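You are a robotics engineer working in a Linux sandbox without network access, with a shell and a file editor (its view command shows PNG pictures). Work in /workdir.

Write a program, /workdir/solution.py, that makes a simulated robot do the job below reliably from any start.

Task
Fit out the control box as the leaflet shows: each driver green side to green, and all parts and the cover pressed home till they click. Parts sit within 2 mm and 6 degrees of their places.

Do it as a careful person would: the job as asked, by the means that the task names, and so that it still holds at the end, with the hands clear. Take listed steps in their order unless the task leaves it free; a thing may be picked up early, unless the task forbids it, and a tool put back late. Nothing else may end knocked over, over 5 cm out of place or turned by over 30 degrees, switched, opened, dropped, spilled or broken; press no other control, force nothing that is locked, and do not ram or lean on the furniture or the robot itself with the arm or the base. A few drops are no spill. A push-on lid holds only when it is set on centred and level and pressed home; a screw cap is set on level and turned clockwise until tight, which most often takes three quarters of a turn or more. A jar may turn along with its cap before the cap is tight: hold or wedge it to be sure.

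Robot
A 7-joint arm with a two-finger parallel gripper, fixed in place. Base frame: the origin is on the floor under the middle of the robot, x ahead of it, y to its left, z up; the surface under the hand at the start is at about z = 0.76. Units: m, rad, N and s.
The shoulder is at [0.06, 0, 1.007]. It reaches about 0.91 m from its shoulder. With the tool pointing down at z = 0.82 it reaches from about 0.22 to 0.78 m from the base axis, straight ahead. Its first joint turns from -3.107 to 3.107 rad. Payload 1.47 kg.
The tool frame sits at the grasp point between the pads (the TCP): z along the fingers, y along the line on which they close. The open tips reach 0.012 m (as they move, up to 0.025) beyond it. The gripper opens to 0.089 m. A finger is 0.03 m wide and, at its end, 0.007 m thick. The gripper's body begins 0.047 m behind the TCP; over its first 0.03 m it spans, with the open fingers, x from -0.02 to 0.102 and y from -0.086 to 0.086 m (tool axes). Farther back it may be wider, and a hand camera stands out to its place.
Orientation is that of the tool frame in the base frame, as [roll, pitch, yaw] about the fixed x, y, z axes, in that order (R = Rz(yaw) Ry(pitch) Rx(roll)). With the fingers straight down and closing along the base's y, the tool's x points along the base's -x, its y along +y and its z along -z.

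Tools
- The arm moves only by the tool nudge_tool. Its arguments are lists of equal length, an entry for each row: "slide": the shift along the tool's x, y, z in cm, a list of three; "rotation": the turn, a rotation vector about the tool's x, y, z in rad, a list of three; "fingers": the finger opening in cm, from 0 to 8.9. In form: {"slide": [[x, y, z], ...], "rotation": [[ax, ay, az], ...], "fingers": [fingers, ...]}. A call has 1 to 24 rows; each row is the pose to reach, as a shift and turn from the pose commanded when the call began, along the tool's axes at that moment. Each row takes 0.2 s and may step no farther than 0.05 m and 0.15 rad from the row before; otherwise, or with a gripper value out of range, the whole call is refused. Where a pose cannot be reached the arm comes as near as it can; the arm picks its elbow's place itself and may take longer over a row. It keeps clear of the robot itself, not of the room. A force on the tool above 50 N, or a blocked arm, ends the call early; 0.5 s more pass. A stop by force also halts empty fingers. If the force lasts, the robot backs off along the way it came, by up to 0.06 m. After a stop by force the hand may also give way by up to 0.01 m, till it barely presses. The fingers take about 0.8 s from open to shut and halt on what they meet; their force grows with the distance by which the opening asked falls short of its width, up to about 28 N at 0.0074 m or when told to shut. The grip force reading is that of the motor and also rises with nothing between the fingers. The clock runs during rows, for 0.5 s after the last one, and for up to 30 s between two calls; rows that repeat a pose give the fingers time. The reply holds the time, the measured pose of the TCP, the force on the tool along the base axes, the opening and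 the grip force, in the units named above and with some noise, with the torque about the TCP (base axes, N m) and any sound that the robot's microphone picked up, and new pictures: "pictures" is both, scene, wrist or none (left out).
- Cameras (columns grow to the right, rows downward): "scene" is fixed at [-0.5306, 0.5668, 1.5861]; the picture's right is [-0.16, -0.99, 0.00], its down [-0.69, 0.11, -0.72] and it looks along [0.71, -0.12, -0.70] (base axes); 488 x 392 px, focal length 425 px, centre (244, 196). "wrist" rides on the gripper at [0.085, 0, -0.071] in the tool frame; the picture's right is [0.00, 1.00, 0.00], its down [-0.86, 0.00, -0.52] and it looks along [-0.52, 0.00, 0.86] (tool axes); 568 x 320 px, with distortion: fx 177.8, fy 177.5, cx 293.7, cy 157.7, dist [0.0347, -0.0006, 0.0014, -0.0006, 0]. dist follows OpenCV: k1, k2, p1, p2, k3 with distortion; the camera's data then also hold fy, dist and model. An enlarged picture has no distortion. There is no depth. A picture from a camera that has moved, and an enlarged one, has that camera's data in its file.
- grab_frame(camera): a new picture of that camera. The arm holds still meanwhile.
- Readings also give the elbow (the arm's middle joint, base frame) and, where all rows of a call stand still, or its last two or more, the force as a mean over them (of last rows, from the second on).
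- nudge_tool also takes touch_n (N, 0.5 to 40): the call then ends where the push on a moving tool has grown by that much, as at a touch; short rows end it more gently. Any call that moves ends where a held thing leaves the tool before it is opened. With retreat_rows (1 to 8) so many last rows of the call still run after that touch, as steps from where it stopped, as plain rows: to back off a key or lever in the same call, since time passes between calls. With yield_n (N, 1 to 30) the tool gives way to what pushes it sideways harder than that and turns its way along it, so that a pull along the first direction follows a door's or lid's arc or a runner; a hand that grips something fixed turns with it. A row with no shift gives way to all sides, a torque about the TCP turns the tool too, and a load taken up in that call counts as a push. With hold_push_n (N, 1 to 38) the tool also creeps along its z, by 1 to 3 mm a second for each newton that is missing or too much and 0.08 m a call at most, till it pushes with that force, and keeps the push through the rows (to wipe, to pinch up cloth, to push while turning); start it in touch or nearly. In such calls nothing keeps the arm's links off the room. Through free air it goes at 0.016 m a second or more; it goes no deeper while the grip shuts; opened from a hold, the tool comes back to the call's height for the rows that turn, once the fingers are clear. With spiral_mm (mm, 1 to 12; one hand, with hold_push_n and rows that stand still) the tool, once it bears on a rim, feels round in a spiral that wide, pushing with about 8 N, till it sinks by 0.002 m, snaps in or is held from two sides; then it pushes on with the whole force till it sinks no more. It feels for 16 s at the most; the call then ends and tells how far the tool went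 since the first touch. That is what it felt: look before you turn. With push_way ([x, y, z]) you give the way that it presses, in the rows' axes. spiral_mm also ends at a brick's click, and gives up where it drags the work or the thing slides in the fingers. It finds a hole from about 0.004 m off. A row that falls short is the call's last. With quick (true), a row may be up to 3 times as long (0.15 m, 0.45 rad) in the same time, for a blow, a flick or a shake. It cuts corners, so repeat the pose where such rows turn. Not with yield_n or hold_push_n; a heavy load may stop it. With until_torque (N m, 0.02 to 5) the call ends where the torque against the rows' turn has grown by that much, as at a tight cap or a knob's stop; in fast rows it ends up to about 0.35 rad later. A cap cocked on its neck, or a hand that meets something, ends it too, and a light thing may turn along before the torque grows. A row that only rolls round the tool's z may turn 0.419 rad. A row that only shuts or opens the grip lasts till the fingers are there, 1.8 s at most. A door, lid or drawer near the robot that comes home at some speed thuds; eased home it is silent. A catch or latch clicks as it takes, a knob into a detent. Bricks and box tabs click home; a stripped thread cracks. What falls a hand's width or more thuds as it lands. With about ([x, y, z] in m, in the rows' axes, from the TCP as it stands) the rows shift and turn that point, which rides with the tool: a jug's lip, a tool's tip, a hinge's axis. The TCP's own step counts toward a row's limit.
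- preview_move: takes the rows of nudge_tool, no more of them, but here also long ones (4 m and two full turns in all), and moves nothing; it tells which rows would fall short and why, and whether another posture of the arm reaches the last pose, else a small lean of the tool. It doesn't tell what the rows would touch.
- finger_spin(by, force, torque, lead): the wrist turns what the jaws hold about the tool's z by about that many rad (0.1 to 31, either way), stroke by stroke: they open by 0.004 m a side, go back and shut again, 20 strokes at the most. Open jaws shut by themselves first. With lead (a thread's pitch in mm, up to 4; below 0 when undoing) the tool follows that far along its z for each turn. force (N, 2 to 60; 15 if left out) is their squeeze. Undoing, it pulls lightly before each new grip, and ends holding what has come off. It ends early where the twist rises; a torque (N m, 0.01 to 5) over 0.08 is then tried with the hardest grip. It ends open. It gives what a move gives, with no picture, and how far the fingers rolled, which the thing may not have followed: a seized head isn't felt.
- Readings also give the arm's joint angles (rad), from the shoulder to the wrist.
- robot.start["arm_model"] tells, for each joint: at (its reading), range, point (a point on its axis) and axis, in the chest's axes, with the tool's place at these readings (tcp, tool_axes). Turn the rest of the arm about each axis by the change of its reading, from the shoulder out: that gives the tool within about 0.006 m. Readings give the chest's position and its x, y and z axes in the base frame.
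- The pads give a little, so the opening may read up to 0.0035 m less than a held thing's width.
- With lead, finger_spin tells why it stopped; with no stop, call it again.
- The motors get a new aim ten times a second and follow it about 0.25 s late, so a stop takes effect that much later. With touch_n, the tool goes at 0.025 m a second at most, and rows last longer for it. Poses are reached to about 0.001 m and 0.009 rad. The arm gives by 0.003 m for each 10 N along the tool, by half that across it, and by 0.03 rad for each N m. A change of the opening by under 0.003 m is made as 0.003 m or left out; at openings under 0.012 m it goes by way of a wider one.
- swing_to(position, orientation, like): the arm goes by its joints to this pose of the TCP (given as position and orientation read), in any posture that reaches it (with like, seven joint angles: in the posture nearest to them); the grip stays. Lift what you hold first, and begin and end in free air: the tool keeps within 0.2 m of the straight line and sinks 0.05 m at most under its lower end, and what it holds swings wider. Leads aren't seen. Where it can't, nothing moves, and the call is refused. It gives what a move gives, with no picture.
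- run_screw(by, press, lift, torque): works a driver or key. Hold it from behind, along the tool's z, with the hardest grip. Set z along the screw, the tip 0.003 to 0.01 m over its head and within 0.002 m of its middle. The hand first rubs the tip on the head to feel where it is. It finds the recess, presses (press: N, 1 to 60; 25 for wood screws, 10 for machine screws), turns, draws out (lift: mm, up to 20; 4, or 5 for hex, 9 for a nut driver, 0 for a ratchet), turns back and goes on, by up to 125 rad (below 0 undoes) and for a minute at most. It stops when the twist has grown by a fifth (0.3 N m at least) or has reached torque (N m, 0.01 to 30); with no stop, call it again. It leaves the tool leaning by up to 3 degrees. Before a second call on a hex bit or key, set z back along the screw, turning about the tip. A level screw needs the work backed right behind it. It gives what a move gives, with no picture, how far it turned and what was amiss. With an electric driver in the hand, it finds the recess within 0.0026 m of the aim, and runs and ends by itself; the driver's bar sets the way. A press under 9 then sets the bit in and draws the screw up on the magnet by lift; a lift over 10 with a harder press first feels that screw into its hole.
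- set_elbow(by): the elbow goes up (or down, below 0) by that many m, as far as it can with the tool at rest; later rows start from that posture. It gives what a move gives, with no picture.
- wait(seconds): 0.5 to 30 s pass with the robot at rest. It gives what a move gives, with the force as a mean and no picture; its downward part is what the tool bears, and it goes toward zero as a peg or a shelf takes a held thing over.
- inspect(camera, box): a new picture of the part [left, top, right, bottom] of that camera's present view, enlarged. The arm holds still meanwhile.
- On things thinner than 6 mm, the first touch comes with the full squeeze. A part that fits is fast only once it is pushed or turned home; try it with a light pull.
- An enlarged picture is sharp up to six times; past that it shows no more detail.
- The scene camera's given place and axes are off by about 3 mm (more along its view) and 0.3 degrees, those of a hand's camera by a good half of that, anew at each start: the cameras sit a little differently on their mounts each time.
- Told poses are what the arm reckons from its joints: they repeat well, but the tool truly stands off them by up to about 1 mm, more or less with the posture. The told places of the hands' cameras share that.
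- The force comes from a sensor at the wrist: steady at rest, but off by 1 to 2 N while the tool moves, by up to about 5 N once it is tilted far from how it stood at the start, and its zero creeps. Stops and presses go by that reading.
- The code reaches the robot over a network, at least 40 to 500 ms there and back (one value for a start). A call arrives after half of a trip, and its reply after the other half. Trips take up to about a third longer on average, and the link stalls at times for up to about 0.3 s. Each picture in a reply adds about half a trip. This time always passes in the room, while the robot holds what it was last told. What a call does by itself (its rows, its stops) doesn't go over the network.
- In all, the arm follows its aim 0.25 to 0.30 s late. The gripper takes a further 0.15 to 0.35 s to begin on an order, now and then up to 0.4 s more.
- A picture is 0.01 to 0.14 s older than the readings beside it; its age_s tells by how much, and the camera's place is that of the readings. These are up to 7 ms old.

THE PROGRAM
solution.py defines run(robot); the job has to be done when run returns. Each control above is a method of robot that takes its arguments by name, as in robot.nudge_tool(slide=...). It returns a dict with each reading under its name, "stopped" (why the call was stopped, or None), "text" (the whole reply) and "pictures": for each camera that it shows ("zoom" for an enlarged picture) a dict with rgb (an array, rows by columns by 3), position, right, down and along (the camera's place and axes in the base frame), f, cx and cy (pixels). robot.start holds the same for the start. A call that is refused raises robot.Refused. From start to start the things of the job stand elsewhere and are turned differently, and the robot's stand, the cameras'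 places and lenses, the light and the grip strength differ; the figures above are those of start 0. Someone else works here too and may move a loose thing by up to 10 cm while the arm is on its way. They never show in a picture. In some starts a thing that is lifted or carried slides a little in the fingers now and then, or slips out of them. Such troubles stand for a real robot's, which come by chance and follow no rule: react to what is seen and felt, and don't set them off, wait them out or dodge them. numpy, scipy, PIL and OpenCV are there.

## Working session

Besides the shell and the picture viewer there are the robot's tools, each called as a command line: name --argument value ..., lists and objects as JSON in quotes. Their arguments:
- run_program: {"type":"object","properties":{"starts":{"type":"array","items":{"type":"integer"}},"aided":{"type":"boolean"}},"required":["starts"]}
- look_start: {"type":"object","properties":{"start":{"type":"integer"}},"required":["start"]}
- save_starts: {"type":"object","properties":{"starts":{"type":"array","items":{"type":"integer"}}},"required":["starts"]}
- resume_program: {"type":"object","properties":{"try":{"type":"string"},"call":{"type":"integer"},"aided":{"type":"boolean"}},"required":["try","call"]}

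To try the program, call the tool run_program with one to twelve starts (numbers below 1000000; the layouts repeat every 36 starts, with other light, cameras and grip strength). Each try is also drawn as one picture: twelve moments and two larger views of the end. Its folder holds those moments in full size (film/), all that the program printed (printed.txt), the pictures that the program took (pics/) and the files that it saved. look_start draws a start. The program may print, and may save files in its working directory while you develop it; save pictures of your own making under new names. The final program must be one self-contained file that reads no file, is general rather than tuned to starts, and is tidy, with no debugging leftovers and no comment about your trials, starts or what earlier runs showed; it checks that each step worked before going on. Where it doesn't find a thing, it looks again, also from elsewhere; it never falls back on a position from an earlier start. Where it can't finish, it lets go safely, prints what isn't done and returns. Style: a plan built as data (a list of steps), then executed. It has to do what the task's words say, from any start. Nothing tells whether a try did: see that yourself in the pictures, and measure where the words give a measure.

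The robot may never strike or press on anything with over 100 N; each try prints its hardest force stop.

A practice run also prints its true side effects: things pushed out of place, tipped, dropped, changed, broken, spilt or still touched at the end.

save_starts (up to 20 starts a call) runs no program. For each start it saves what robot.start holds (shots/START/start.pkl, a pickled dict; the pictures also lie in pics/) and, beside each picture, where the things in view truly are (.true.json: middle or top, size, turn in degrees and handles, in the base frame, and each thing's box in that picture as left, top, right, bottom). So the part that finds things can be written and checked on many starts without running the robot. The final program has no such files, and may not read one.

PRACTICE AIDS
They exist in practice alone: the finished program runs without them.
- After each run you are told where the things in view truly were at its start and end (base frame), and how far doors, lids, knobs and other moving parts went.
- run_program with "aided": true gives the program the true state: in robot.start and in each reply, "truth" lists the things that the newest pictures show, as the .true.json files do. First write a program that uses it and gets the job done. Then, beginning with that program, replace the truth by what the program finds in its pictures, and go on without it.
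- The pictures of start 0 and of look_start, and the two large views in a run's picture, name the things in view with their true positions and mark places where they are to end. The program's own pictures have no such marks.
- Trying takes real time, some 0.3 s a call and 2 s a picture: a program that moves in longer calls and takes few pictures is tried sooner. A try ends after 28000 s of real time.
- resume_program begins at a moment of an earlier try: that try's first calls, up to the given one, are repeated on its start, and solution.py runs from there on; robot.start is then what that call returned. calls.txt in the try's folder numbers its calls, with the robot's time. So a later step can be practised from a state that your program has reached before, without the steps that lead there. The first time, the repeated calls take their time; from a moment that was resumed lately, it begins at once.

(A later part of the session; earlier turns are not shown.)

View /tmp/m.png

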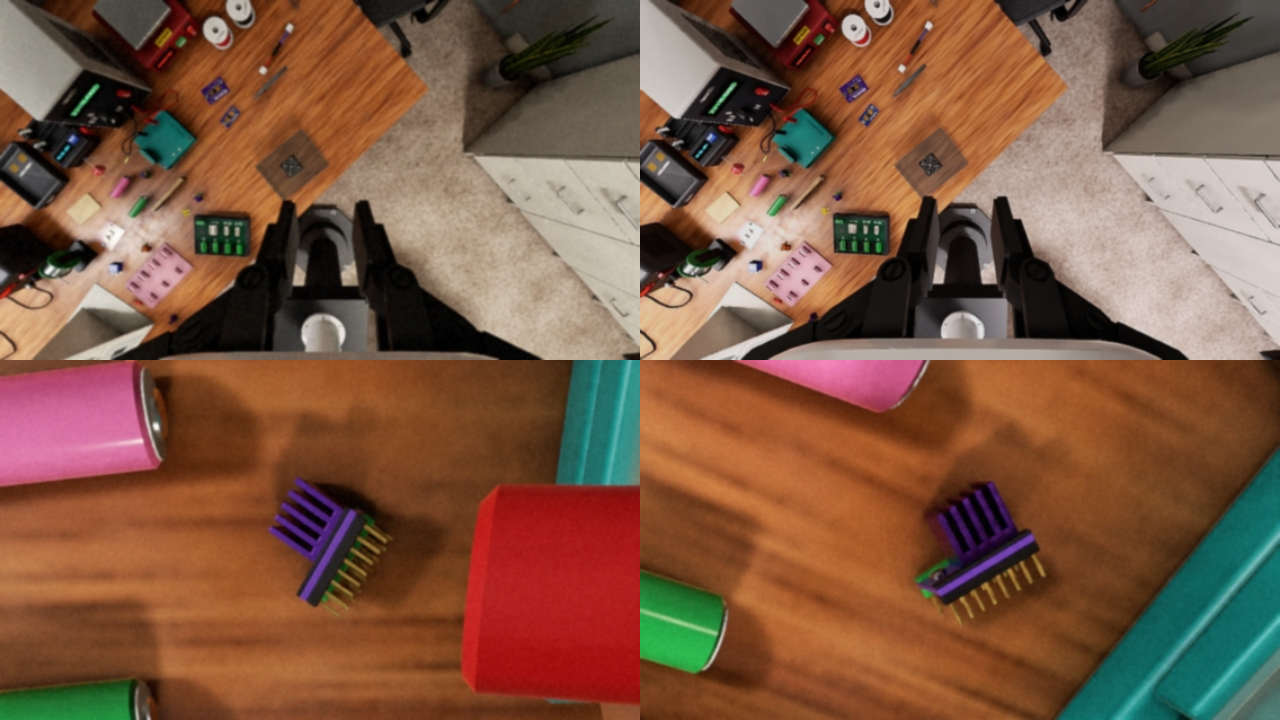

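```bash
cd /workdir && wc -l src/*.py && cat src/a_geom.py src/b_shapes.py
```

```text
   180 src/a_geom.py
    71 src/b_shapes.py
   432 src/c_vision.py
   261 src/d_arm.py
   331 src/e_room.py
   476 src/f_hand.py
   225 src/g_job.py
    39 src/z_main.py
  2015 total
"""Fit out the control box: four drivers, two fuses, the relay and the cover.

The parts lie on their sides. Each one is carried to a clear spot at the bench's
front edge, gripped there from the side, turned upright, lined up over its socket
with the wrist camera and pressed home. Lengths are in mm, angles in rad, and a
pose is a 4 x 4 matrix in the base frame.
"""
import re
from collections import namedtuple
from contextlib import suppress
from functools import lru_cache
from itertools import product

import cv2
import numpy as np
from numpy.lib.stride_tricks import sliding_window_view
from scipy.spatial import ConvexHull
from scipy.spatial.transform import Rotation

BENCH = 760.0
X, Y, Z = np.eye(3)
AROUND = 0 * X, X, -X, Y, -Y


class Trouble(Exception):
    """A step did not go as planned and may be tried again."""


class NoRoom(Trouble):
    """The hand can't get to a place."""


# ---------------------------------------------------------------- geometry

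def unit(v):
    return v / np.maximum(np.linalg.norm(v, axis=-1, keepdims=True), 1e-12)


def shift(v):
    pose = np.eye(4)
    pose[:3, 3] = v
    return pose


def turn(v):
    pose = np.eye(4)
    pose[:3, :3] = cv2.Rodrigues(np.asarray(v, float))[0]
    return pose


FLIPS = np.eye(4), turn(np.pi * Z)


def turn_about(point, v):
    return shift(point) @ turn(v) @ shift(-point)


def turn_onto(a, b):
    """The shortest turn that takes one direction onto another, as a vector."""
    return unit(np.cross(a, b)) * np.arccos(np.clip(a @ b, -1, 1))


def inverse(pose):
    return np.linalg.inv(pose)


def carry(pose, points):
    return np.asarray(points) @ pose[:3, :3].T + pose[:3, 3]


def turn_vector(pose):
    return Rotation.from_matrix(pose[:3, :3]).as_rotvec()


def heading(v):
    return np.arctan2(v[1], v[0])


def level(angle):
    return np.array([np.cos(angle), np.sin(angle), 0.0])


def wrap(angle, period=2 * np.pi):
    return (angle + period / 2) % period - period / 2


def axes_of(pose):
    return shift(-pose[:3, 3]) @ pose


def lattice(*axes):
    return np.stack(np.meshgrid(*axes, indexing="ij"), -1).reshape(-1, len(axes))


def sheet(xs, ys, z):
    return lattice(xs, ys, [z]).reshape(len(xs), len(ys), 3)


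def gap(a, b):
    """The level distance between two points."""
    return np.linalg.norm((a - b)[:2])


class Shape:
    """A rigid thing made of blocks (x0, x1, y0, y1, z0, z1, colour)."""

    def __init__(self, blocks, step=1.2):
        self.blocks = blocks
        bounds = np.array([b[:6] for b in blocks], float).reshape(-1, 3, 2)
        self.lo, self.hi = bounds.min(2), bounds.max(2)
        self.colours = sorted({b[6] for b in blocks})
        self.colour = np.array([self.colours.index(b[6]) for b in blocks])
        self.middle = (self.lo.min(0) + self.hi.max(0)) / 2
        self.radius = np.linalg.norm(self.hi.max(0) - self.middle)
        self.corners = np.concatenate([lattice(*b) for b in bounds])
        sides = ConvexHull(self.corners).equations
        weight = np.average((self.lo + self.hi) / 2, 0, (self.hi - self.lo).prod(1))
        feet = weight - (sides @ [*weight, 1])[:, None] * sides[:, :3]
        self.rests = -sides[(feet @ sides[:, :3].T + sides[:, 3]).max(1) < 1e-6, :3]
        points, axes = [], []
        for lo, hi in zip(self.lo, self.hi):
            for axis in range(3):
                count = min(int((hi - lo)[axis] / step), 24)
                spans = [(lo[k], hi[k]) for k in range(3)]
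                spans[axis] = np.linspace(lo[axis], hi[axis], count + 2)[1:-1]
                points.append(lattice(*spans))
                axes += [axis] * (4 * count)
        self.edge_points, self.edge_ways = np.concatenate(points), np.eye(3)[axes]

    def cast(self, origin, rays):
        """Each ray's first hit: distance in ray lengths, block (-1: none) and face axis."""
        slope = (1 / np.where(np.abs(rays) < 1e-9, 1e-9, rays)).astype(np.float32)
        enter, leave = [], np.inf
        for k in range(3):
            a = slope[:, k, None] * (self.lo[:, k] - origin[k]).astype(np.float32)
            b = slope[:, k, None] * (self.hi[:, k] - origin[k]).astype(np.float32)
            enter.append(np.minimum(a, b))
            leave = np.minimum(leave, np.maximum(a, b))
        hit = np.maximum(np.maximum(enter[0], enter[1]), enter[2])
        hit[(hit > leave) | (hit < 0)] = np.inf
        rows, block = np.arange(len(rays)), hit.argmin(1)
        face = np.argmax([e[rows, block] for e in enter], 0)
        hit = hit[rows, block]
        return hit, np.where(np.isfinite(hit), block, -1), face

    def lowest(self, pose):
        return carry(pose, self.corners)[:, 2].min()

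    def settled(self, pose, floor=BENCH):
        """The nearest pose in which the shape rests on a level floor."""
        ups = self.rests @ pose[:3, :3].T
        pose = turn_about(carry(pose, self.middle), turn_onto(ups[ups[:, 2].argmax()], Z)) @ pose
        return shift(Z * (floor - self.lowest(pose))) @ pose

    def height(self, points):
        """The height of the shape's top at the points (in the shape's frame); 0 beside it."""
        over = ((points[:, None, :2] > self.lo[:, :2]) & (points[:, None, :2] < self.hi[:, :2])).all(2)
        return (over * self.hi[:, 2]).max(1)

    def cheeks(self, axis):
        """Points on the two outermost faces across an axis, which a grip along it bears on."""
        sides = []
        for bounds, end in ((self.lo, self.lo[:, axis].min()), (self.hi, self.hi[:, axis].max())):
            outer = np.abs(bounds[:, axis] - end) < 0.5
            lo, hi = self.lo[outer].min(0), self.hi[outer].max(0)
            lo[axis] = hi[axis] = end
            sides.append(np.unique(lattice(*np.linspace(lo, hi, 13)[1::2].T), axis=0))
        return np.array(sides)

    def distance(self, points):
        """How far the points (in the shape's frame) are from the shape."""
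        gaps = np.maximum(np.maximum(self.lo - points[:, None], points[:, None] - self.hi), 0)
        return np.sqrt((gaps ** 2).sum(2).min(1))


def surface(things, points):
    """The height of the bench, or of whichever of the (shape, pose) pairs stands there."""
    tops = [pose[2, 3] + shape.height(carry(inverse(pose), points)) for shape, pose in things]
    return np.max([np.where(top > pose[2, 3], top, 0) for top, (_, pose) in zip(tops, things)]
                  + [np.full(len(points), BENCH)], 0)
# ---------------------------------------------------------------- the things
# A part's origin is the middle of the face that sits on its socket; its pins point along -z.

PIN = 5.5


def driver_shape(colour):
    blocks = [(-7.6, 7.6, -10.15, 10.15, 2.5, 4.1, colour), (-5, 5, -3, 9, 4.1, 7.1, colour)]
    blocks += [(-5, 5, y, y + 1, 7.1, 17.1, colour) for y in np.linspace(-3, 8, 5)]
    for side, strip in ((-1, "green"), (1, "black")):
        blocks += [(side * 5.1, side * 7.6, -10.15, 10.15, *z, strip) for z in ((0, 2.5), (4.1, 4.9))]
        blocks += [(side * 6.03, side * 6.67, y - 0.32, y + 0.32, -PIN, 0, "brass")
                   for y in 2.54 * (np.arange(8) - 3.5)]
    return Shape(blocks, 1.4)


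def fuse_shape(colour):
    return Shape([(-1.8, 1.8, -9.25, 9.25, 0, 10.5, colour), (-2.5, 2.5, -9.55, 9.55, 10.5, 12.3, colour)]
                 + [(-0.32, 0.32, side * 2.1, side * 7.25, -PIN, 0, "brass") for side in (-1, 1)], 0.8)


def relay_shape():
    return Shape([(-7.6, 7.6, -11.2, 11.2, 0, 24.9, "blue")]
                 + [(x * 4.1, x * 4.9, y * 3.2, y * 8.1, -PIN, 0, "brass") for x in (-1, 1) for y in (-1, 1)], 0.9)


def box_shape():
    blocks = [(-70, 70, -52.5, 52.5, 0, 14, "black"), (-64.8, 64.8, -47.3, 47.3, 14, 18.3, "board")]
    for side in (-1, 1):
        blocks += [(side * 64.8, side * 66.9, -49.4, 49.4, 14, 19, "black"),
                   (-64.8, 64.8, side * 47.3, side * 49.4, 14, 19, "black")]
    for x in (-45, -15, 15, 45):
        blocks += [(x - 10.05, x, 12.45, 37.55, 18.3, 27, "green"), (x, x + 10.05, 12.45, 37.55, 18.3, 27, "black")]
    for x, half_x, half_y in ((-45, 3.8, 10.65), (-17, 3.8, 10.65), (16, 8.3, 11.4)):
        blocks.append((x - half_x, x + half_x, -21 - half_y, -21 + half_y, 18.3, 27, "white"))
    return Shape(blocks, 2.5)


def tray_shape():
    nests = [(x, 27.5, 10, 12.6) for x in (-68, -22.7, 22.7, 68)]
    nests += [(-54, -27.5, 8.3, 11.4), (0, -27.5, 3.8, 10.7), (54, -27.5, 3.8, 10.7)]
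    return Shape([(-87.5, 87.5, -49.5, 49.5, 0, 5, "pink")]
                 + [(x - a, x + a, y - b, y + b, 5, 12, "pink") for x, y, a, b in nests], 3)


BOX, TRAY = box_shape(), tray_shape()
COVER = Shape([(-70, 70, -52.5, 52.5, 0, 43, "smoke"), (-19.8, 19.8, -19.8, 19.8, 43, 57, "black")], 2.5)
# The teal test cradle's clamp is too clear to be seen, and stands open beyond the cradle's side.
CLAMP = Shape([(-46, 46, side * near, side * far, *z, "clear") for side in (-1, 1)
               for near, far, z in ((40, 76, (30, 85)), (52, 104, (85, 142)))], 50)
COVER_SEAT = shift(16 * Z)

# bite: how far above the seat the fingers' corner goes in a grip from the side.
# solid: the share of its outline that its colour fills at the least.
Part = namedtuple("Part", "name shape colour seat keyed bite solid", defaults=[0.6])


def driver(name, shape, colour, x):
    return Part(name, shape, colour, shift([x, 25, 27]), True, 5.0, 0.18)


MOTOR_DRIVER = driver_shape("purple")
PARTS = [
    driver("X driver", MOTOR_DRIVER, "purple", -45),
    driver("Y driver", MOTOR_DRIVER, "purple", -15),
    driver("Z driver", MOTOR_DRIVER, "purple", 15),
    driver("extruder driver", driver_shape("orange"), "orange", 45),
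    Part("10 A fuse", fuse_shape("red"), "red", shift([-45, -21, 27]), False, 6.0),
    Part("20 A fuse", fuse_shape("yellow"), "yellow", shift([-17, -21, 27]), False, 6.0),
    Part("bed relay", relay_shape(), "blue", shift([16, -21, 27]), False, 10.0),
]
```

```bash
cd /workdir && cat src/c_vision.py
```

```text
# ---------------------------------------------------------------- pictures

# Each colour: middle and half width of its hue (degrees), then ranges of saturation and brightness.
COLOURS = {
    "purple": (274, 22, 0.33, 2, 0.1, 2),
    "lilac": (276, 18, 0.16, 2, 0.55, 2),
    "peach": (37, 9, 0.15, 0.62, 0.85, 2),
    "red": (357, 11, 0.55, 2, 0.25, 2),
    "yellow": (51, 10, 0.5, 2, 0.5, 2),
    "blue": (219, 16, 0.45, 2, 0.15, 2),
    "green": (120, 34, 0.42, 2, 0.2, 2),
    "teal": (178, 16, 0.5, 2, 0.3, 2),
    "board": (150, 24, 0.4, 2, 0.06, 0.5),
    "black": (0, 200, -1, 0.5, -1, 0.36),
    "dark": (0, 200, -1, 2, -1, 0.17),
    "white": (0, 200, -1, 0.27, 0.45, 2),
    "smoke": (24, 30, 0.1, 0.58, 0.2, 0.62),
    "tan": (25, 9, 0.53, 0.9, 0.35, 2),
    "pink": (332, 26, 0.12, 0.5, 0.35, 2),
}
# What else a colour may look like, in deep shade or in glare.
GUISES = {"black": "dark", "purple": "lilac", "orange": "glint"}
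# Colours close to the bench's: ranges of hue and richness, counted from the wood nearby.
NEAR_WOOD = {"wood": (-9, 8, -0.18, 0.13), "orange": (-19, 14, 0.11, 2), "brass": (8, 38, -0.4, 0.15)}
# How much a smooth patch of a driver's colour counts, and how much a ribbed patch of no clear colour.
DRIVER_SIGNS = {"purple": (0.7, 0.15), "orange": (0.25, 0.4)}


def within(value, low, high, blur):
    return np.clip(np.minimum(value - low, high - value) / (2 * blur) + 0.5, 0, 1)


def camera_pose(picture):
    pose = shift(1000 * np.array(picture["position"]))
    pose[:3, :3] = Rotation.from_matrix(np.array([picture[k] for k in ("right", "down", "along")]).T).as_matrix()
    return pose


class View:
    """A picture without distortion, with the camera's pose and the things known to be in its way."""

    def __init__(self, picture, told, mount, gain, others=()):
        self.told, self.pose, self.others = told, told @ mount, others
        self.focal, self.centre = picture["f"], np.array([picture["cx"], picture["cy"]]) - 0.5
        self.rgb = cv2.GaussianBlur(picture["rgb"] * np.float32(gain / 255), (0, 0), 0.7)
        self.tones = np.sqrt(self.rgb)
        hue, self.saturation, self.brightness = cv2.split(cv2.cvtColor(self.rgb, cv2.COLOR_RGB2HSV))
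        self.hue = hue - 18 * (self.brightness - 0.7)
        self.richness = self.saturation + 0.3 * self.brightness
        self.maps = {}

    @property
    def eye(self):
        return self.pose[:3, 3]

    def colour(self, name):
        """For each pixel, from 0 to 1, how well it fits a colour."""
        if name not in self.maps:
            guise = self.colour(GUISES[name]) * (1 - self.colour("ground")) if name in GUISES else 0
            self.maps[name] = np.maximum(self.classify(name), guise)
        return self.maps[name]

    def beyond_wood(self, values, usual):
        """How far the values lie above those of the wood around each pixel."""
        tan = self.colour("tan") * (np.abs(self.richness - 0.89) < 0.11)
        return values - (cv2.blur(values * tan, (151, 151)) + 0.03 * usual) / (cv2.blur(tan, (151, 151)) + 0.03)

    def classify(self, name):
        if name == "ground":
            return np.maximum(self.colour("wood"), self.colour("pink"))
        if name == "edge":
            return within(cv2.morphologyEx(self.tones, cv2.MORPH_GRADIENT, np.ones((5, 5))).max(2), 0.11, 2, 0.04)
        if name == "ribbed":
            return cv2.erode(self.colour("edge"), np.ones((8, 8)))
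        if name == "glint":
            return self.colour("peach") * cv2.dilate(self.colour("edge"), np.ones((9, 9)))
        if name in NEAR_WOOD:
            hue = self.beyond_wood(self.hue, 25)
            richness = self.beyond_wood(self.richness, 0.88)
            return (within(hue, *NEAR_WOOD[name][:2], 2.5) * within(richness, *NEAR_WOOD[name][2:], 0.04)
                    * (1 - self.colour("dark")))
        middle, half, *ranges = COLOURS[name]
        return (within(wrap(self.hue - middle, 360), -half, half, 3) * within(self.saturation, *ranges[:2], 0.06)
                * within(self.brightness, *ranges[2:], 0.05))

    def evidence(self, name):
        """For each pixel, how much it speaks for (1) or against (-1) a surface of that colour."""
        if (name,) not in self.maps:
            glare = 0.55 * self.colour("white") if name in GUISES else 0
            other = (1 - self.colour("ground")) * (0.45 + 0.7 * self.colour("dark") + glare)
            self.maps[name,] = np.maximum(2 * self.colour(name), other) - 1
        return self.maps[name,]

    def project(self, points):
        seen = (points - self.eye) @ self.pose[:3, :3]
        return seen[..., :2] / np.maximum(seen[..., 2:], 1e-3) * self.focal + self.centre

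    def shows(self, points):
        pixels = self.project(points)
        return ((pixels > 2) & (pixels < np.array(self.rgb.shape[1::-1]) - 3)).all(-1)

    def outline(self, shape, pose):
        """A picture that is 1 within a thing's outline, and a little beyond."""
        hull = cv2.convexHull(np.int32(np.clip(self.project(carry(pose, shape.corners)), -9999, 9999)))
        return cv2.polylines(cv2.fillConvexPoly(np.zeros_like(self.hue), hull, 1.0), [hull], True, 1.0, 4)

    def uncovered(self, name):
        """A colour where it doesn't belong to one of the known things."""
        known = [self.outline(shape, pose) for shape, pose in self.others if name in shape.colours]
        return self.colour(name) * (1 - np.max(known + [np.zeros_like(self.hue)], 0))

    def signs(self, name):
        """Signs of a loose part of some colour. A driver's may be lost in glare, but its fins and pins still show."""
        if name not in DRIVER_SIGNS:
            return self.uncovered(name)
        (smooth, faded), ribbed = DRIVER_SIGNS[name], self.colour("ribbed")
        foreign = sum(map(self.colour, {*DRIVER_SIGNS, "red", "yellow", "blue", "pink", "board"} - {name}))
        known = sum(self.outline(*other) for other in self.others)
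        return (self.uncovered(name) * np.clip(2 * cv2.blur(ribbed, (11, 11)), smooth, 1)
                + faded * ribbed * np.clip(1 - 3 * cv2.blur(foreign, (11, 11)) - known, 0, 1))

    def sample(self, image, points):
        """The image's values where a table of points is seen; 0 outside the picture."""
        pixels = self.project(points).astype(np.float32)
        return cv2.remap(image, pixels[..., 0], pixels[..., 1], cv2.INTER_LINEAR)


# ---------------------------------------------------------------- fitting shapes to pictures

Matches = namedtuple("Matches", "points normals offsets weights")


def depth_of(things, eye, rays):
    """Distance, in ray lengths, to the nearest of some (shape, pose) pairs."""
    hits = [shape.cast(carry(inverse(pose), eye), rays @ pose[:3, :3])[0] for shape, pose in things]
    return np.min(hits + [np.full(len(rays), np.inf)], 0)


def visible_edges(view, shape, pose):
    """Points on the edges in sight: place, direction, normal, and the colours on both sides."""
    eye = carry(inverse(pose), view.eye)
    rays = shape.edge_points - eye
    normals = np.cross(shape.edge_ways, unit(rays))
    keep = np.flatnonzero(view.shows(carry(pose, shape.edge_points)) & (np.linalg.norm(normals, axis=1) > 0.3))
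    keep = keep[shape.cast(eye, rays[keep])[0] > 0.9997]
    rays, normals, ways = rays[keep], unit(normals[keep]), shape.edge_ways[keep]
    colours, faces, clear = [], [], True
    for side in (-0.25, 0.25):
        _, block, face = shape.cast(eye, rays + side * normals)
        colours.append(np.where(block < 0, -1, shape.colour[block]))
        faces.append(face)
        clear &= depth_of(view.others, view.eye, (rays + 3 * side * normals) @ pose[:3, :3].T) > 1
    keep = clear & ((colours[0] != colours[1]) | ((faces[0] != faces[1]) & (colours[0] >= 0)))
    return (carry(pose, eye + rays[keep]), ways[keep] @ pose[:3, :3].T, normals[keep] @ pose[:3, :3].T,
            colours[0][keep], colours[1][keep])


def match_edges(view, shape, pose, reach):
    """How far, across each edge in sight, the best fitting edge of the picture lies."""
    points, ways, normals, before, after = visible_edges(view, shape, pose)
    if not len(points):
        return Matches(points, normals, np.zeros(0), np.zeros(0))
    pixel = np.linalg.norm(points.mean(0) - view.eye) / view.focal
    step = max(pixel / 2, reach / 14)
    count = max(int(reach / step), 2)
    offsets = np.arange(-count - 5, count + 6) * step
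    lines = points[:, None] + offsets[:, None] * normals[:, None]
    tones = sum(view.sample(view.tones, lines + k * pixel * ways[:, None]) for k in (-2, 0, 2)) / 3
    slope = np.linalg.norm(tones[:, 5:-3] - tones[:, 3:-5], axis=2)
    fits = np.array([view.sample(view.colour(name), lines) for name in shape.colours])
    rows = np.arange(len(points))
    one, other = fits[before, rows], fits[after, rows]
    one, other = np.where(before[:, None] < 0, 1 - other, one), np.where(after[:, None] < 0, 1 - one, other)
    agree = (0.3 + np.maximum(one[:, :-10], one[:, 2:-8])) * (0.3 + np.maximum(other[:, 10:], other[:, 8:-2])) / 1.69
    left, middle, right = slope[:, :-2], slope[:, 1:-1], slope[:, 2:]
    quality = ((middle >= left) & (middle >= right)) * middle / (middle + 0.03) * agree
    best = (quality * np.exp(-(offsets[5:-5] / max(reach, 2 * step)) ** 2)).argmax(1)
    left, middle, right = left[rows, best], middle[rows, best], right[rows, best]
    found = offsets[best + 5] + step * np.clip((right - left) / (2 * (2 * middle - left - right) + 1e-6), -1, 1)
    return Matches(points, normals, found, quality[rows, best] * np.where(before == after, 0.4, 1))


def motion_rows(matches, frame):
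    """How each match's offset changes with a small shift and turn along and about a frame's axes."""
    normals = matches.normals @ frame[:3, :3]
    return np.c_[normals, np.cross(carry(inverse(frame), matches.points), normals)]


def robust_step(rows, offsets, weights, scale, slack, drift):
    """The small motion that best explains the offsets, held back by a prior of the given slack."""
    step, prior = np.zeros(rows.shape[1]), 1 / np.asarray(slack, float) ** 2
    for _ in range(5):
        trust = weights / (1 + ((offsets - rows @ step) / scale) ** 2) / (4 * scale) ** 2
        step = np.linalg.solve((rows.T * trust) @ rows + np.diag(prior), (rows.T * trust) @ offsets - prior * drift)
    return step


def moved(pose, step):
    return pose @ shift(step[:3]) @ turn(step[3:])


FREE = (20, 20, 20, 0.5, 0.5, 0.5)
RESTING = (20, 20, 0.5, 1e-4, 1e-4, 0.5)
FLAT = (20, 20, 0.01, 1e-4, 1e-4, 0.5)


def fit(shape, pose, views, reaches, slack=FREE, level=False):
    """The pose near the given one at which the shape's edges lie on those of the pictures.

    The slack says how freely it may shift and turn, in its own axes or else in the room's.
    """
    drift = np.zeros(6)
    for reach in reaches:
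        matches = Matches(*map(np.concatenate, zip(*[match_edges(v, shape, pose, reach) for v in views])))
        frame = shift(carry(pose, shape.middle)) if level else pose @ shift(shape.middle)
        step = robust_step(motion_rows(matches, frame), matches.offsets, matches.weights, reach / 3, slack, drift)
        pose, drift = moved(frame, step) @ inverse(frame) @ pose, drift + step
    return pose


def support(shape, pose, views, reach=0.6):
    """How well, from 0 to 1, the pictures bear out the shape's edges."""
    matches = Matches(*map(np.concatenate, zip(*[match_edges(v, shape, pose, reach) for v in views])))
    return (matches.weights * np.exp(-(matches.offsets / (0.7 * reach)) ** 2)).sum() / (len(matches.weights) + 10)


def facing(eye, point):
    """A frame at a point with its z away from the eye."""
    frame = shift(point)
    along = unit(point - eye)
    across = unit(np.cross(along, X if abs(along[0]) < 0.9 else Y))
    frame[:3, :3] = np.array([across, np.cross(along, across), along]).T
    return frame


def square(count, pitch):
    steps = (np.arange(count) - (count - 1) / 2) * pitch
    return sheet(steps, steps, 0)


def colour_score(shape, pose, view):
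    """The evidence for the shape's colours, summed over its outline, per mm squared."""
    pitch = shape.radius / 16
    points = carry(facing(view.eye, carry(pose, shape.middle)), square(34, pitch))
    rays = (points - view.eye).reshape(-1, 3)
    hit, block, _ = shape.cast(carry(inverse(pose), view.eye), rays @ pose[:3, :3])
    seen = np.flatnonzero(np.isfinite(hit) & view.shows(view.eye + rays))
    values = np.array([view.sample(view.evidence(name), points).ravel() for name in shape.colours])
    return values[shape.colour[block[seen]], seen].sum() * pitch ** 2


def colour_rating(shape, pose, views):
    """The evidence for the shape's colours, on the scale of the support for its edges."""
    return 0.25 * sum(colour_score(shape, pose, view) for view in views) / shape.radius ** 2


@lru_cache(None)
def portraits(shape):
    """Small pictures of a shape's colours from all round, and the frames that they were drawn in."""
    k = np.arange(200) + 0.5
    up = 1 - k / 100
    ways = np.c_[np.sqrt(1 - up ** 2) * np.cos(2.4 * k), np.sqrt(1 - up ** 2) * np.sin(2.4 * k), up]
    frames, pictures = [], []
    for eye in shape.middle + 175 * ways:
        frames.append(facing(eye, shape.middle))
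        _, block, _ = shape.cast(eye, carry(frames[-1], square(48, shape.radius / 24)).reshape(-1, 3) - eye)
        colours = np.where(block < 0, -1, shape.colour[block]).reshape(24, 2, 24, 2)
        pictures.append([(colours == c).mean((1, 3)) for c in range(len(shape.colours))])
    return frames, np.array(pictures, np.float32).reshape(len(frames), -1)


def rough_poses(shape, view, near, count):
    """The unlike poses, near a point, in which the shape's colours fit the picture best."""
    frames, pictures = portraits(shape)
    pitch, slide = shape.radius / 12, 8
    maps = [cv2.GaussianBlur(view.evidence(name), (0, 0), 1.2) for name in shape.colours]
    found = []
    for roll in np.arange(36) * np.pi / 18:
        frame = facing(view.eye, near) @ turn(roll * Z)
        patch = np.array([view.sample(m, carry(frame, square(24 + 2 * slide, pitch))) for m in maps])
        windows = sliding_window_view(patch, (24, 24), (1, 2)).transpose(1, 2, 0, 3, 4)
        scores = pictures @ windows.reshape(-1, pictures.shape[1]).T
        for k in np.argsort(-scores.max(1))[:12]:
            offset = (np.array(divmod(scores[k].argmax(), 2 * slide + 1)) - slide) * pitch
            found.append((scores[k].max(), frame @ shift([*offset, 0]) @ inverse(frames[k])))
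    poses = []
    for _, pose in sorted(found, key=lambda f: -f[0]):
        if len(poses) < count and all(np.trace(pose[:3, :3].T @ p[:3, :3]) < 2.85 for p in poses):
            poses.append(pose)
    return poses


def colour_shares(shape, pose, view, colour):
    """How much of the colour seen around a shape lies within its outline, and how much of the outline it fills."""
    points = carry(facing(view.eye, carry(pose, shape.middle)), square(50, shape.radius / 16))
    rays = (points - view.eye).reshape(-1, 3)
    seen = view.sample(view.uncovered(colour), points).ravel()
    inside = seen[np.isfinite(depth_of([(shape, pose)], view.eye, rays))]
    return inside.sum() / (seen.sum() + 10), inside.sum() / (len(inside) + 1)


def find_pose(shape, views, near, things, expected, guesses):
    """How well the pictures show a loose part near a point, among known things, and its pose.

    Poses in which it is expected are favoured; guesses from earlier pictures are only tried as well.
    """
    def along_sight(pose, view, floor):
        way = unit(carry(pose, shape.middle) - view.eye)
        return shift(way * (floor - shape.lowest(pose)) / way[2]) @ pose

    def rated(pose, slack, bonus, give=1.5):
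        pose = fit(shape, pose, views, (2.5, 1.8, 1.2, 0.8), slack, level=True)
        corners = carry(pose, shape.corners)
        sunk = np.clip((surface(things, corners) - corners[:, 2]).max() - give, 0, 5)
        score = bonus * support(shape, pose, views) - 0.04 * sunk
        return score + colour_rating(shape, pose, views), score, pose

    def tried(pose, view):
        floor = surface(things, carry(pose, [shape.middle]))[0]
        rest = along_sight(shape.settled(pose, shape.lowest(pose)), view, floor)
        return [rated(pose, FREE, 1), rated(rest, RESTING, 1.15)]

    results = [rated(pose, RESTING, 1.5, PIN + 1.5) for pose in expected]
    for pose in guesses:
        results += tried(pose, views[0])
    lowest = surface(things, near + square(3, 12).reshape(-1, 3)).min()
    for view in views:
        for pose in rough_poses(shape, view, near, 4):
            poses = [along_sight(pose, view, lowest + rise) for rise in (0, 3, 6, 10, 15, 20, 26)]
            results += tried(max(poses, key=lambda p: colour_rating(shape, p, views)), view)
    best = max(results, key=lambda result: result[0])[2]
    for axis, view in product((X, Y, Z), views):
        results += tried(best @ turn_about(shape.middle, np.pi * axis), view)
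    dice = np.random.default_rng(0)
    for k in range(24):
        results.sort(key=lambda result: -result[0])
        pose = results[k % 3][2]
        jolt = shift(dice.normal(0, (0.8, 0.8, 2))) @ turn_about(carry(pose, shape.middle), dice.normal(0, 0.1, 3))
        results += tried(jolt @ pose, views[k % 2])
    return max(results, key=lambda result: result[0])[1:]


def peaks(scores, spacing, count):
    """The indices of the highest points of a map, each some way from the others."""
    scores, found = scores.copy(), []
    for _ in range(count):
        i, j = np.unravel_index(scores.argmax(), scores.shape)
        found.append((i, j))
        scores[max(i - spacing, 0):i + spacing + 1, max(j - spacing, 0):j + spacing + 1] = -np.inf
    return found


def standing_poses(shape, view, grid, count):
    """The likeliest poses of a big thing on the bench, within a grid of points 4 mm apart."""
    raised = grid + Z * 0.75 * shape.hi[:, 2].max()
    maps = [view.sample(view.evidence(name), raised) for name in shape.colours]
    maps.append(0.5 * view.sample(view.colour("ground") - 0.5, grid))
    margin, eye = int(shape.radius / 4) + 2, 3000 * Z
    maps = [np.pad(m, margin) for m in maps]
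    yaws, scores = np.arange(72) * np.pi / 36, []
    for yaw in yaws:
        points = carry(turn(-yaw * Z), square(2 * margin + 1, 4))
        block = shape.cast(eye, points.reshape(-1, 3) - eye)[1].reshape(points.shape[:2])
        colours = np.where(block < 0, len(shape.colours), shape.colour[block])
        colours[np.linalg.norm(points, axis=2) > 4 * margin] = -1
        scores.append(sum(cv2.matchTemplate(m, np.float32(colours == k), cv2.TM_CCORR) for k, m in enumerate(maps)))
    scores, grid_yaw = np.array(scores), heading(grid[1, 0] - grid[0, 0])
    return [shift(grid[i, j]) @ turn(Z * (grid_yaw + yaws[scores[:, i, j].argmax()]))
            for i, j in peaks(scores.max(0), 15, count)]


def spots(view, colour, grid):
    """Part-sized patches of a colour within a grid of points 2 mm apart, as (score, place) pairs."""
    seen = view.sample(view.signs(colour), grid)
    _, patch, sizes, _ = cv2.connectedComponentsWithStats(cv2.dilate(np.uint8(seen > 0.5), np.ones((2, 2))))
    seen[(patch > 0) & (sizes[patch, 2:4].max(2) > 22)] *= 0.2
    radii = 2 * np.linalg.norm(square(29, 1), axis=2)
    ring = within(radii, 19, 27, 1)
    scores = (cv2.filter2D(seen, -1, 4 * within(radii, -9, 13, 4))
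              * (0.15 + cv2.filter2D(view.sample(view.colour("ground"), grid), -1, ring / ring.sum()) ** 2))
    scores *= scores >= cv2.dilate(scores, np.ones((5, 5)))
    return [(scores[p], grid[p]) for p in peaks(scores, 9, 6) if scores[p] > 8]


def perched_poses(views, near):
    """Poses of the cover as it may lie aslant on something near a point, found from its fan's white grille."""
    radii = 2 * np.linalg.norm(square(29, 1), axis=2)
    disc, ring = within(radii, -9, 17, 1), within(radii, 21, 27, 1)
    grids = np.array([near * [1, 1, 0] + Z * (BENCH + height) + square(130, 2) for height in range(56, 104, 2)])
    scores = []
    for view in views:
        wires = np.maximum(view.tones.min(2) - cv2.GaussianBlur(view.tones.min(2), (0, 0), 4), 0)
        scores.append([cv2.filter2D(view.sample(wires, g), -1, disc / disc.sum() - ring / ring.sum()) for g in grids])
    grille, slants = grids.reshape(-1, 3)[np.min(scores, 0).argmax()], np.arange(-4, 5) * 0.13
    poses = [shift(grille) @ turn(slant) @ turn(yaw * Z) @ shift(-58 * Z)
             for slant, yaw in product(lattice(slants, slants, [0]), np.arange(18) * np.pi / 18)]
    poses = [pose for pose in poses if -5 < COVER.lowest(pose) - BENCH < (22 if pose[2, 2] > 0.999 else 6)]
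    poses.sort(key=lambda pose: -support(COVER, pose, views, 4))
    return [fit(COVER, pose, views, (6, 4, 3, 2, 1.5, 1), (5, 5, 5, 0.2, 0.2, 0.2)) for pose in poses[:8]]


def front_edge(view):
    """A frame on the bench's front edge, x pointing into the bench, and the edge's contrast."""
    chroma = view.saturation * within(view.hue, 10, 40, 3)
    lines = sheet(np.arange(250, 760, 4), np.arange(-450, 451, 10), BENCH)
    found = []
    for angle in np.radians(np.arange(-80, 81)):
        points = carry(turn(angle * Z), lines)
        values, seen = view.sample(chroma, points), view.shows(points)
        step = ((values[3:] - values[:-3]) * (seen[3:] & seen[:-3])).mean(1)
        found.append((step.max(), angle, 256 + 4 * step.argmax()))
    contrast, angle, distance = max(found)
    return turn(angle * Z) @ shift([distance, 0, BENCH]), contrast


def calibrate(shape, pose, views):
    """The error of the camera's mount, found together with the pose of a thing on the bench."""
    mount, drift = np.eye(4), np.zeros(12)
    slack = FLAT + (2, 2, 3, 0.004, 0.004, 0.004)
    for reach in (5, 4, 3, 2, 1.5, 1, 0.8, 0.6):
        rows, offsets, weights = [], [], []
        for view in views:
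            view.pose = view.told @ mount
            matches = match_edges(view, shape, pose, reach)
            rows.append(np.c_[motion_rows(matches, pose), -motion_rows(matches, view.pose)])
            offsets.append(matches.offsets)
            weights.append(matches.weights / 4)
        step = robust_step(*map(np.concatenate, (rows, offsets, weights)), reach / 3, slack, drift)
        pose, mount, drift = moved(pose, step[:6]), moved(mount, step[6:]), drift + step
    return pose, mount
```

```bash
cd /workdir && cat src/d_arm.py
```

```text
# ---------------------------------------------------------------- the arm

CAMERA = np.array([85.0, 0.0, -71.0])
TIP = np.array([0.0, 0.0, 24.7])
WRIST = np.array([0.0, 0.0, -247.0])
WRIST_OFFSET = 76.0
UPPER_ARM, FOREARM = 297.7, 351.0
REACH = 645.0
PALM_SLOPE = 0.75  # Rays that point farther down in the picture than this meet the hand's body.
FIRM, LIMIT = 34.0, 46.0  # The force that seats what has clicked, and the most that is used to make it click.
NOTHING = np.zeros((0, 3))


def tool_axes(yaw, tilt=0.0):
    """Fingers down, the camera toward `yaw`; a positive tilt raises the camera."""
    return turn(Z * (yaw + np.pi)) @ turn(Y * tilt) @ np.diag([-1.0, 1, -1, 1])


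def tool_at(point, axes, anchor=TIP):
    """The pose with these axes that has a point of the tool at a point of the room."""
    return shift(point - carry(axes, anchor)) @ axes


def tilt_of(pose):
    return np.arccos(np.clip(-pose[2, 2], -1, 1))


def finger_points(opening):
    """Points on the outline of the fingers' ends."""
    tips = lattice(np.linspace(-15, 15, 9), opening / 2 + np.array([0, 3.5, 7]), [TIP[2]])
    backs = [lattice(np.linspace(-15, 15, count), [opening / 2 + thick], [z])
             for z, thick, count in ((14, 8, 7), (0, 15, 3))]
    one = np.concatenate([tips, *backs])
    return np.r_[one, one * [1, -1, 1]]


def swept_points(opening):
    """Points around the space that the fingers' ends pass through as they shut."""
    ys = np.linspace(-1, 1, 13)
    sides = [lattice([-15, 15], ys * (opening / 2 + thick), [z]) for z, thick in ((20, 7.3), (14, 8), (7, 11), (0, 15))]
    return np.concatenate([lattice(np.linspace(-15, 15, 11), ys * (opening / 2 + 7), [TIP[2]]), *sides])


def fingers_shape(opening):
    half = opening / 2
    return Shape([block for side in (-1, 1) for block in (
        (-15, 15, side * half, side * (half + 7), -30, TIP[2], "black"),
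        (-15, 15, side * half, side * (half + 15), -40, 5, "black"))], 50)


def girdle(half_x, half_y, z):
    """Points on a rounded rectangle across the tool."""
    ways = np.array([level(angle) for angle in np.arange(12) * np.pi / 6])
    return np.sign(ways) * np.abs(ways) ** 0.6 * [half_x, half_y, 0] + z * Z


# The hand's outline: its knuckles, the block on its back, the camera, and its body up to the wrist.
BODY_POINTS = np.concatenate([
    lattice([-14, 14], [-42, 42], [-22]), lattice([-8, 8], [-71, 71], [-50]),
    lattice([-60], [-20, 20], [-81, -120]), lattice([76, 110], [-17, 17], [-64, -92]), [[55, 0, -100]],
    girdle(26, 54, -45), girdle(33, 56, -85), girdle(40, 54, -125), girdle(43, 52, -165),
    girdle(48, 48, -205), girdle(62, 62, -245)])


def glide(start, goal, spin=None, pace=30.0):
    """Poses that take the fingertips straight to the goal, turning by `spin` about the vertical."""
    if spin is None:
        spin = wrap(heading(goal[:3, 1]) - heading(start[:3, 1]))
    rest = turn_vector(inverse(start) @ turn(-spin * Z) @ goal)
    first, last = carry(start, TIP), carry(goal, TIP)
    angle = abs(spin) + np.linalg.norm(rest)
    count = int(max((np.linalg.norm(last - first) + 25 * angle) / pace, angle / 0.125)) + 1
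    return [tool_at(first + s * (last - first), turn(s * spin * Z) @ axes_of(start) @ turn(s * rest))
            for s in np.arange(1, count + 1) / count]


class Arm:
    """The robot's controls in mm, with the newest readings."""

    def __init__(self, robot):
        self.robot = robot
        start = robot.start
        model, chest = start["arm_model"], np.array(start["chest axes"])
        self.hinges = 1000 * (start["chest position"] + model["point"] @ chest), model["axis"] @ chest
        self.shoulder = self.hinges[0][1]
        self.opening = 89.0
        self.clicks = 0
        self.read(start)
        self.first_pose, self.first_joints = self.pose, self.joints
        self.lens = start["pictures"]["wrist"]
        self.camera = inverse(self.pose) @ camera_pose(self.lens)
        self.mount, self.gain = np.eye(4), 1.0

    def read(self, reply):
        self.pose = shift(1000 * np.array(reply["position"]))
        self.pose[:3, :3] = Rotation.from_euler("xyz", reply["orientation"]).as_matrix()
        self.aim = self.pose
        self.tip = carry(self.pose, TIP)
        self.joints = np.array(reply["joint angles"])
        self.width = 1000 * reply["gripper_width"]
        self.force = np.array(reply.get("mean force", reply["contact_force"]))
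        self.clicks += bool(re.search("heard:.*(snap|click)", reply["text"]))
        return reply["stopped"]

    def look(self, point=None, size=0.0, others=()):
        """A picture of the wrist camera: all of it, or `size` mm high around a point."""
        half = middle = whole = np.array(self.lens["rgb"].shape[1::-1]) / 2
        if point is not None:
            seen = carry(inverse(self.pose @ self.camera), point)
            slope = np.clip(seen[:2] / max(seen[2], 1), -2, 2)
            bulge = 1 + self.lens["dist"][0] * slope @ slope
            half = whole * np.clip(size * self.lens["f"] / max(seen[2], 1) / (2 * whole[1]), 0.15, 1)
            middle = (self.lens["cx"], self.lens["cy"]) + self.lens["f"] * bulge * slope
            middle = np.clip(middle, half, 2 * whole - half)
        reply = self.robot.inspect(camera="wrist", box=[int(v) for v in (*(middle - half), *(middle + half))])
        return View(reply["pictures"]["zoom"], self.pose @ self.camera, self.mount, self.gain, others)

    def set_gain(self):
        """Make the bench's wood look as bright as the colour classes expect."""
        view = self.look()
        wood = view.brightness[view.colour("tan") > 0.5]
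        if len(wood) > 3000:
            self.gain *= 0.66 / np.median(wood)

    def nudge(self, poses, pressing=False, **options):
        """One call's rows; tells whether a force that was to be expected ended it."""
        steps = [inverse(self.aim) @ pose for pose in poses]
        stopped = self.read(self.robot.nudge_tool(
            slide=[(s[:3, 3] / 10).tolist() for s in steps], rotation=[turn_vector(s).tolist() for s in steps],
            fingers=[self.opening / 10] * len(steps), **options))
        miss = inverse(poses[-1]) @ self.pose
        if stopped and not ((pressing or options) and "force" in stopped):
            raise Trouble(stopped.split(";")[0])
        if not stopped and max(np.linalg.norm(miss[:3, 3]), 80 * np.linalg.norm(turn_vector(miss))) > 40:
            raise Trouble("the arm fell short")
        # The joints move in small steps, so after a short move the aim is a better guide than the reading.
        if not stopped and np.linalg.norm(miss[:3, 3]) < 1.2 and np.linalg.norm(steps[-1][:3, 3]) < 40:
            self.aim = moved(poses[-1], 0.3 * np.r_[miss[:3, 3], turn_vector(miss)])
        return bool(stopped)

    def follow(self, poses, **options):
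        """Go through the poses; tells whether a force that was to be expected ended it."""
        poses = [self.within_reach(pose) for pose in list(poses) + poses[-1:] * 2]
        while poses:
            rows = [row for a, b in zip([self.aim] + poses, poses[:30]) for row in glide(a, b, pace=45)] + poses[30:]
            count = 20 if len(rows) > 24 else 24
            if self.nudge(rows[:count], **options):
                return True
            poses = rows[count:]
        return False

    def move(self, goal, pace=30.0):
        self.follow(glide(self.aim, goal, pace=pace))

    def rise(self, by):
        self.move(shift(by * Z) @ self.aim, pace=15)

    def rise_to(self, height):
        if self.tip[2] < BENCH + height:
            self.move(shift(Z * (BENCH + height - self.tip[2])) @ self.aim)

    def lift_elbow(self):
        self.read(self.robot.set_elbow(by=0.2))

    def grip(self, opening):
        self.opening = opening
        self.follow([self.aim] * 2)

    def feel(self, goal, force=3.0):
        """Go straight to the goal, slower toward the end; tells whether a touch came first."""
        length = np.linalg.norm(goal[:3, 3] - self.aim[:3, 3])
        near = shift(unit(self.aim[:3, 3] - goal[:3, 3]) * min(length, 7)) @ goal
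        return self.follow(glide(self.aim, near, pace=3.5) + glide(near, goal, pace=1.2), touch_n=force)

    def bear_down(self, upright, zero):
        """Push a little harder, with the tool as it stood and no side force; tells whether the force limit ended it."""
        lever, force = self.tip - self.shoulder, self.force - zero
        inward = unit(lever * [1, 1, 0]) * lever[2] / gap(self.tip, self.shoulder) * (force[2] > 2)
        righting = turn_about(carry(self.aim, TIP), 0.5 * turn_vector(upright @ inverse(self.pose)))
        goal = shift((2.5 if force[2] < 38 else 1.2) * (inward - Z) + 0.15 * force * [1, 1, 0]) @ righting @ self.aim
        stopped = self.follow([goal], pressing=True)
        self.aim = self.pose if stopped else goal
        return stopped

    def press(self, limit, travel, firm=FIRM, balk=LIMIT):
        """Press down from a touch, then ease off. Tells whether it clicked, and how far the tool sank.

        It ends at the force `limit`, or `firm` after a click, or `balk` if nothing gives, or after `travel` mm.
        """
        upright, zero, clicks = self.pose, self.force * [1, 1, 0], self.clicks
        stopped, top = self.bear_down(upright, zero), self.tip[2]
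        for _ in range(40):
            sunk = top - self.tip[2]
            most = min(limit, firm if self.clicks > clicks else balk if sunk < 0.55 else limit)
            if stopped or np.linalg.norm(self.force) > most or sunk > travel:
                break
            stopped = self.bear_down(upright, zero)
        sunk = top - self.tip[2]
        self.move(self.pose, pace=10)
        return self.clicks > clicks, sunk

    # ------------------------------------------------------------ reach and posture

    def wrist(self, pose):
        """Where the wrist joint would be, counted from the shoulder, and how far the tool would be twisted on it."""
        lever = carry(pose, WRIST) - self.shoulder
        x, y, _ = (unit(lever * [1, 1, 0]) - 0.45 * Z) @ pose[:3, :3]
        twist = np.arctan2(y, x)
        return lever - WRIST_OFFSET * pose[:3, :3] @ level(twist), twist

    def within_reach(self, pose):
        """The pose, drawn level toward the robot if the arm is too short for it."""
        lever = self.wrist(pose)[0]
        excess = np.hypot(*lever[:2]) - np.sqrt(max(REACH ** 2 - lever[2] ** 2, 0))
        return shift(-max(excess, 0) * unit(lever * [1, 1, 0])) @ pose

    def kink(self, pose, lever):
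        """How far the fingers point from where the wrist turns over: along the forearm's roll axis, or above it."""
        length = np.linalg.norm(lever)
        droop = np.arccos(min((length ** 2 + FOREARM ** 2 - UPPER_ARM ** 2) / (2 * length * FOREARM), 1)) + 0.22
        out, aside, up = pose[:3, 2] @ turn(heading(lever) * Z)[:3, :3]
        return np.hypot(aside, max(np.arcsin(lever[2] / length) - droop - np.arctan2(up, out), 0))

    def strain(self, pose):
        """A cost for stretching the arm and twisting or straightening the wrist; over 100 where it can't be done."""
        lever, twist = self.wrist(pose)
        slack = REACH - np.linalg.norm(lever)
        return (max(31 - slack, 0) / 12 + 100 * max(3 - slack, 0) + 0.08 * twist ** 2 + 10 * max(abs(twist) - 2.5, 0)
                + 25 * max(0.3 - self.kink(pose, lever), 0))

    def spin_to(self, goal):
        """The turn about the vertical that reaches the goal without running the wrist into its stop."""
        (here, now), (there, then) = self.wrist(self.pose), self.wrist(goal)
        if abs(now + self.joints[6]) > 4.5:
            now -= 2 * np.pi * np.sign(now)
        return then - now + wrap(heading(there) - heading(here))

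    def pose_at(self, joints):
        pose = self.first_pose
        for point, axis, angle in reversed(list(zip(*self.hinges, joints - self.first_joints))):
            pose = turn_about(point, angle * axis) @ pose
        return pose

    def untangle(self):
        """If the shoulder or the wrist has turned over, draw the hand back and up and set them right."""
        base, roll, bend = self.joints[[0, 4, 5]]
        bearing = heading(self.wrist(self.pose)[0])
        if abs(wrap(base - bearing)) < 1.7 and abs(roll) < (1.4 if bend < 0 else 2.7):
            return
        for reach, height in ((gap(self.tip, self.shoulder) - 30, 100), (430, 300)):
            point = self.shoulder * [1, 1, 0] + reach * level(heading(self.tip - self.shoulder))
            with suppress(Trouble):
                self.move(tool_at(point + Z * max(BENCH + height, self.tip[2]), axes_of(self.pose)))
        usual = np.array([bearing, 0.1, 0, 1.4, 0, 1.64, 0])
        for joints in np.linspace(self.joints, usual, 2 + int(np.abs(usual - self.joints).max() / 0.4))[1:]:
            pose = self.pose_at(joints)
            if self.read(self.robot.swing_to(position=(pose[:3, 3] / 1000).tolist(), like=joints.tolist(),
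                                             orientation=Rotation.from_matrix(pose[:3, :3]).as_euler("xyz").tolist())):
                raise Trouble("the arm was stopped")
```

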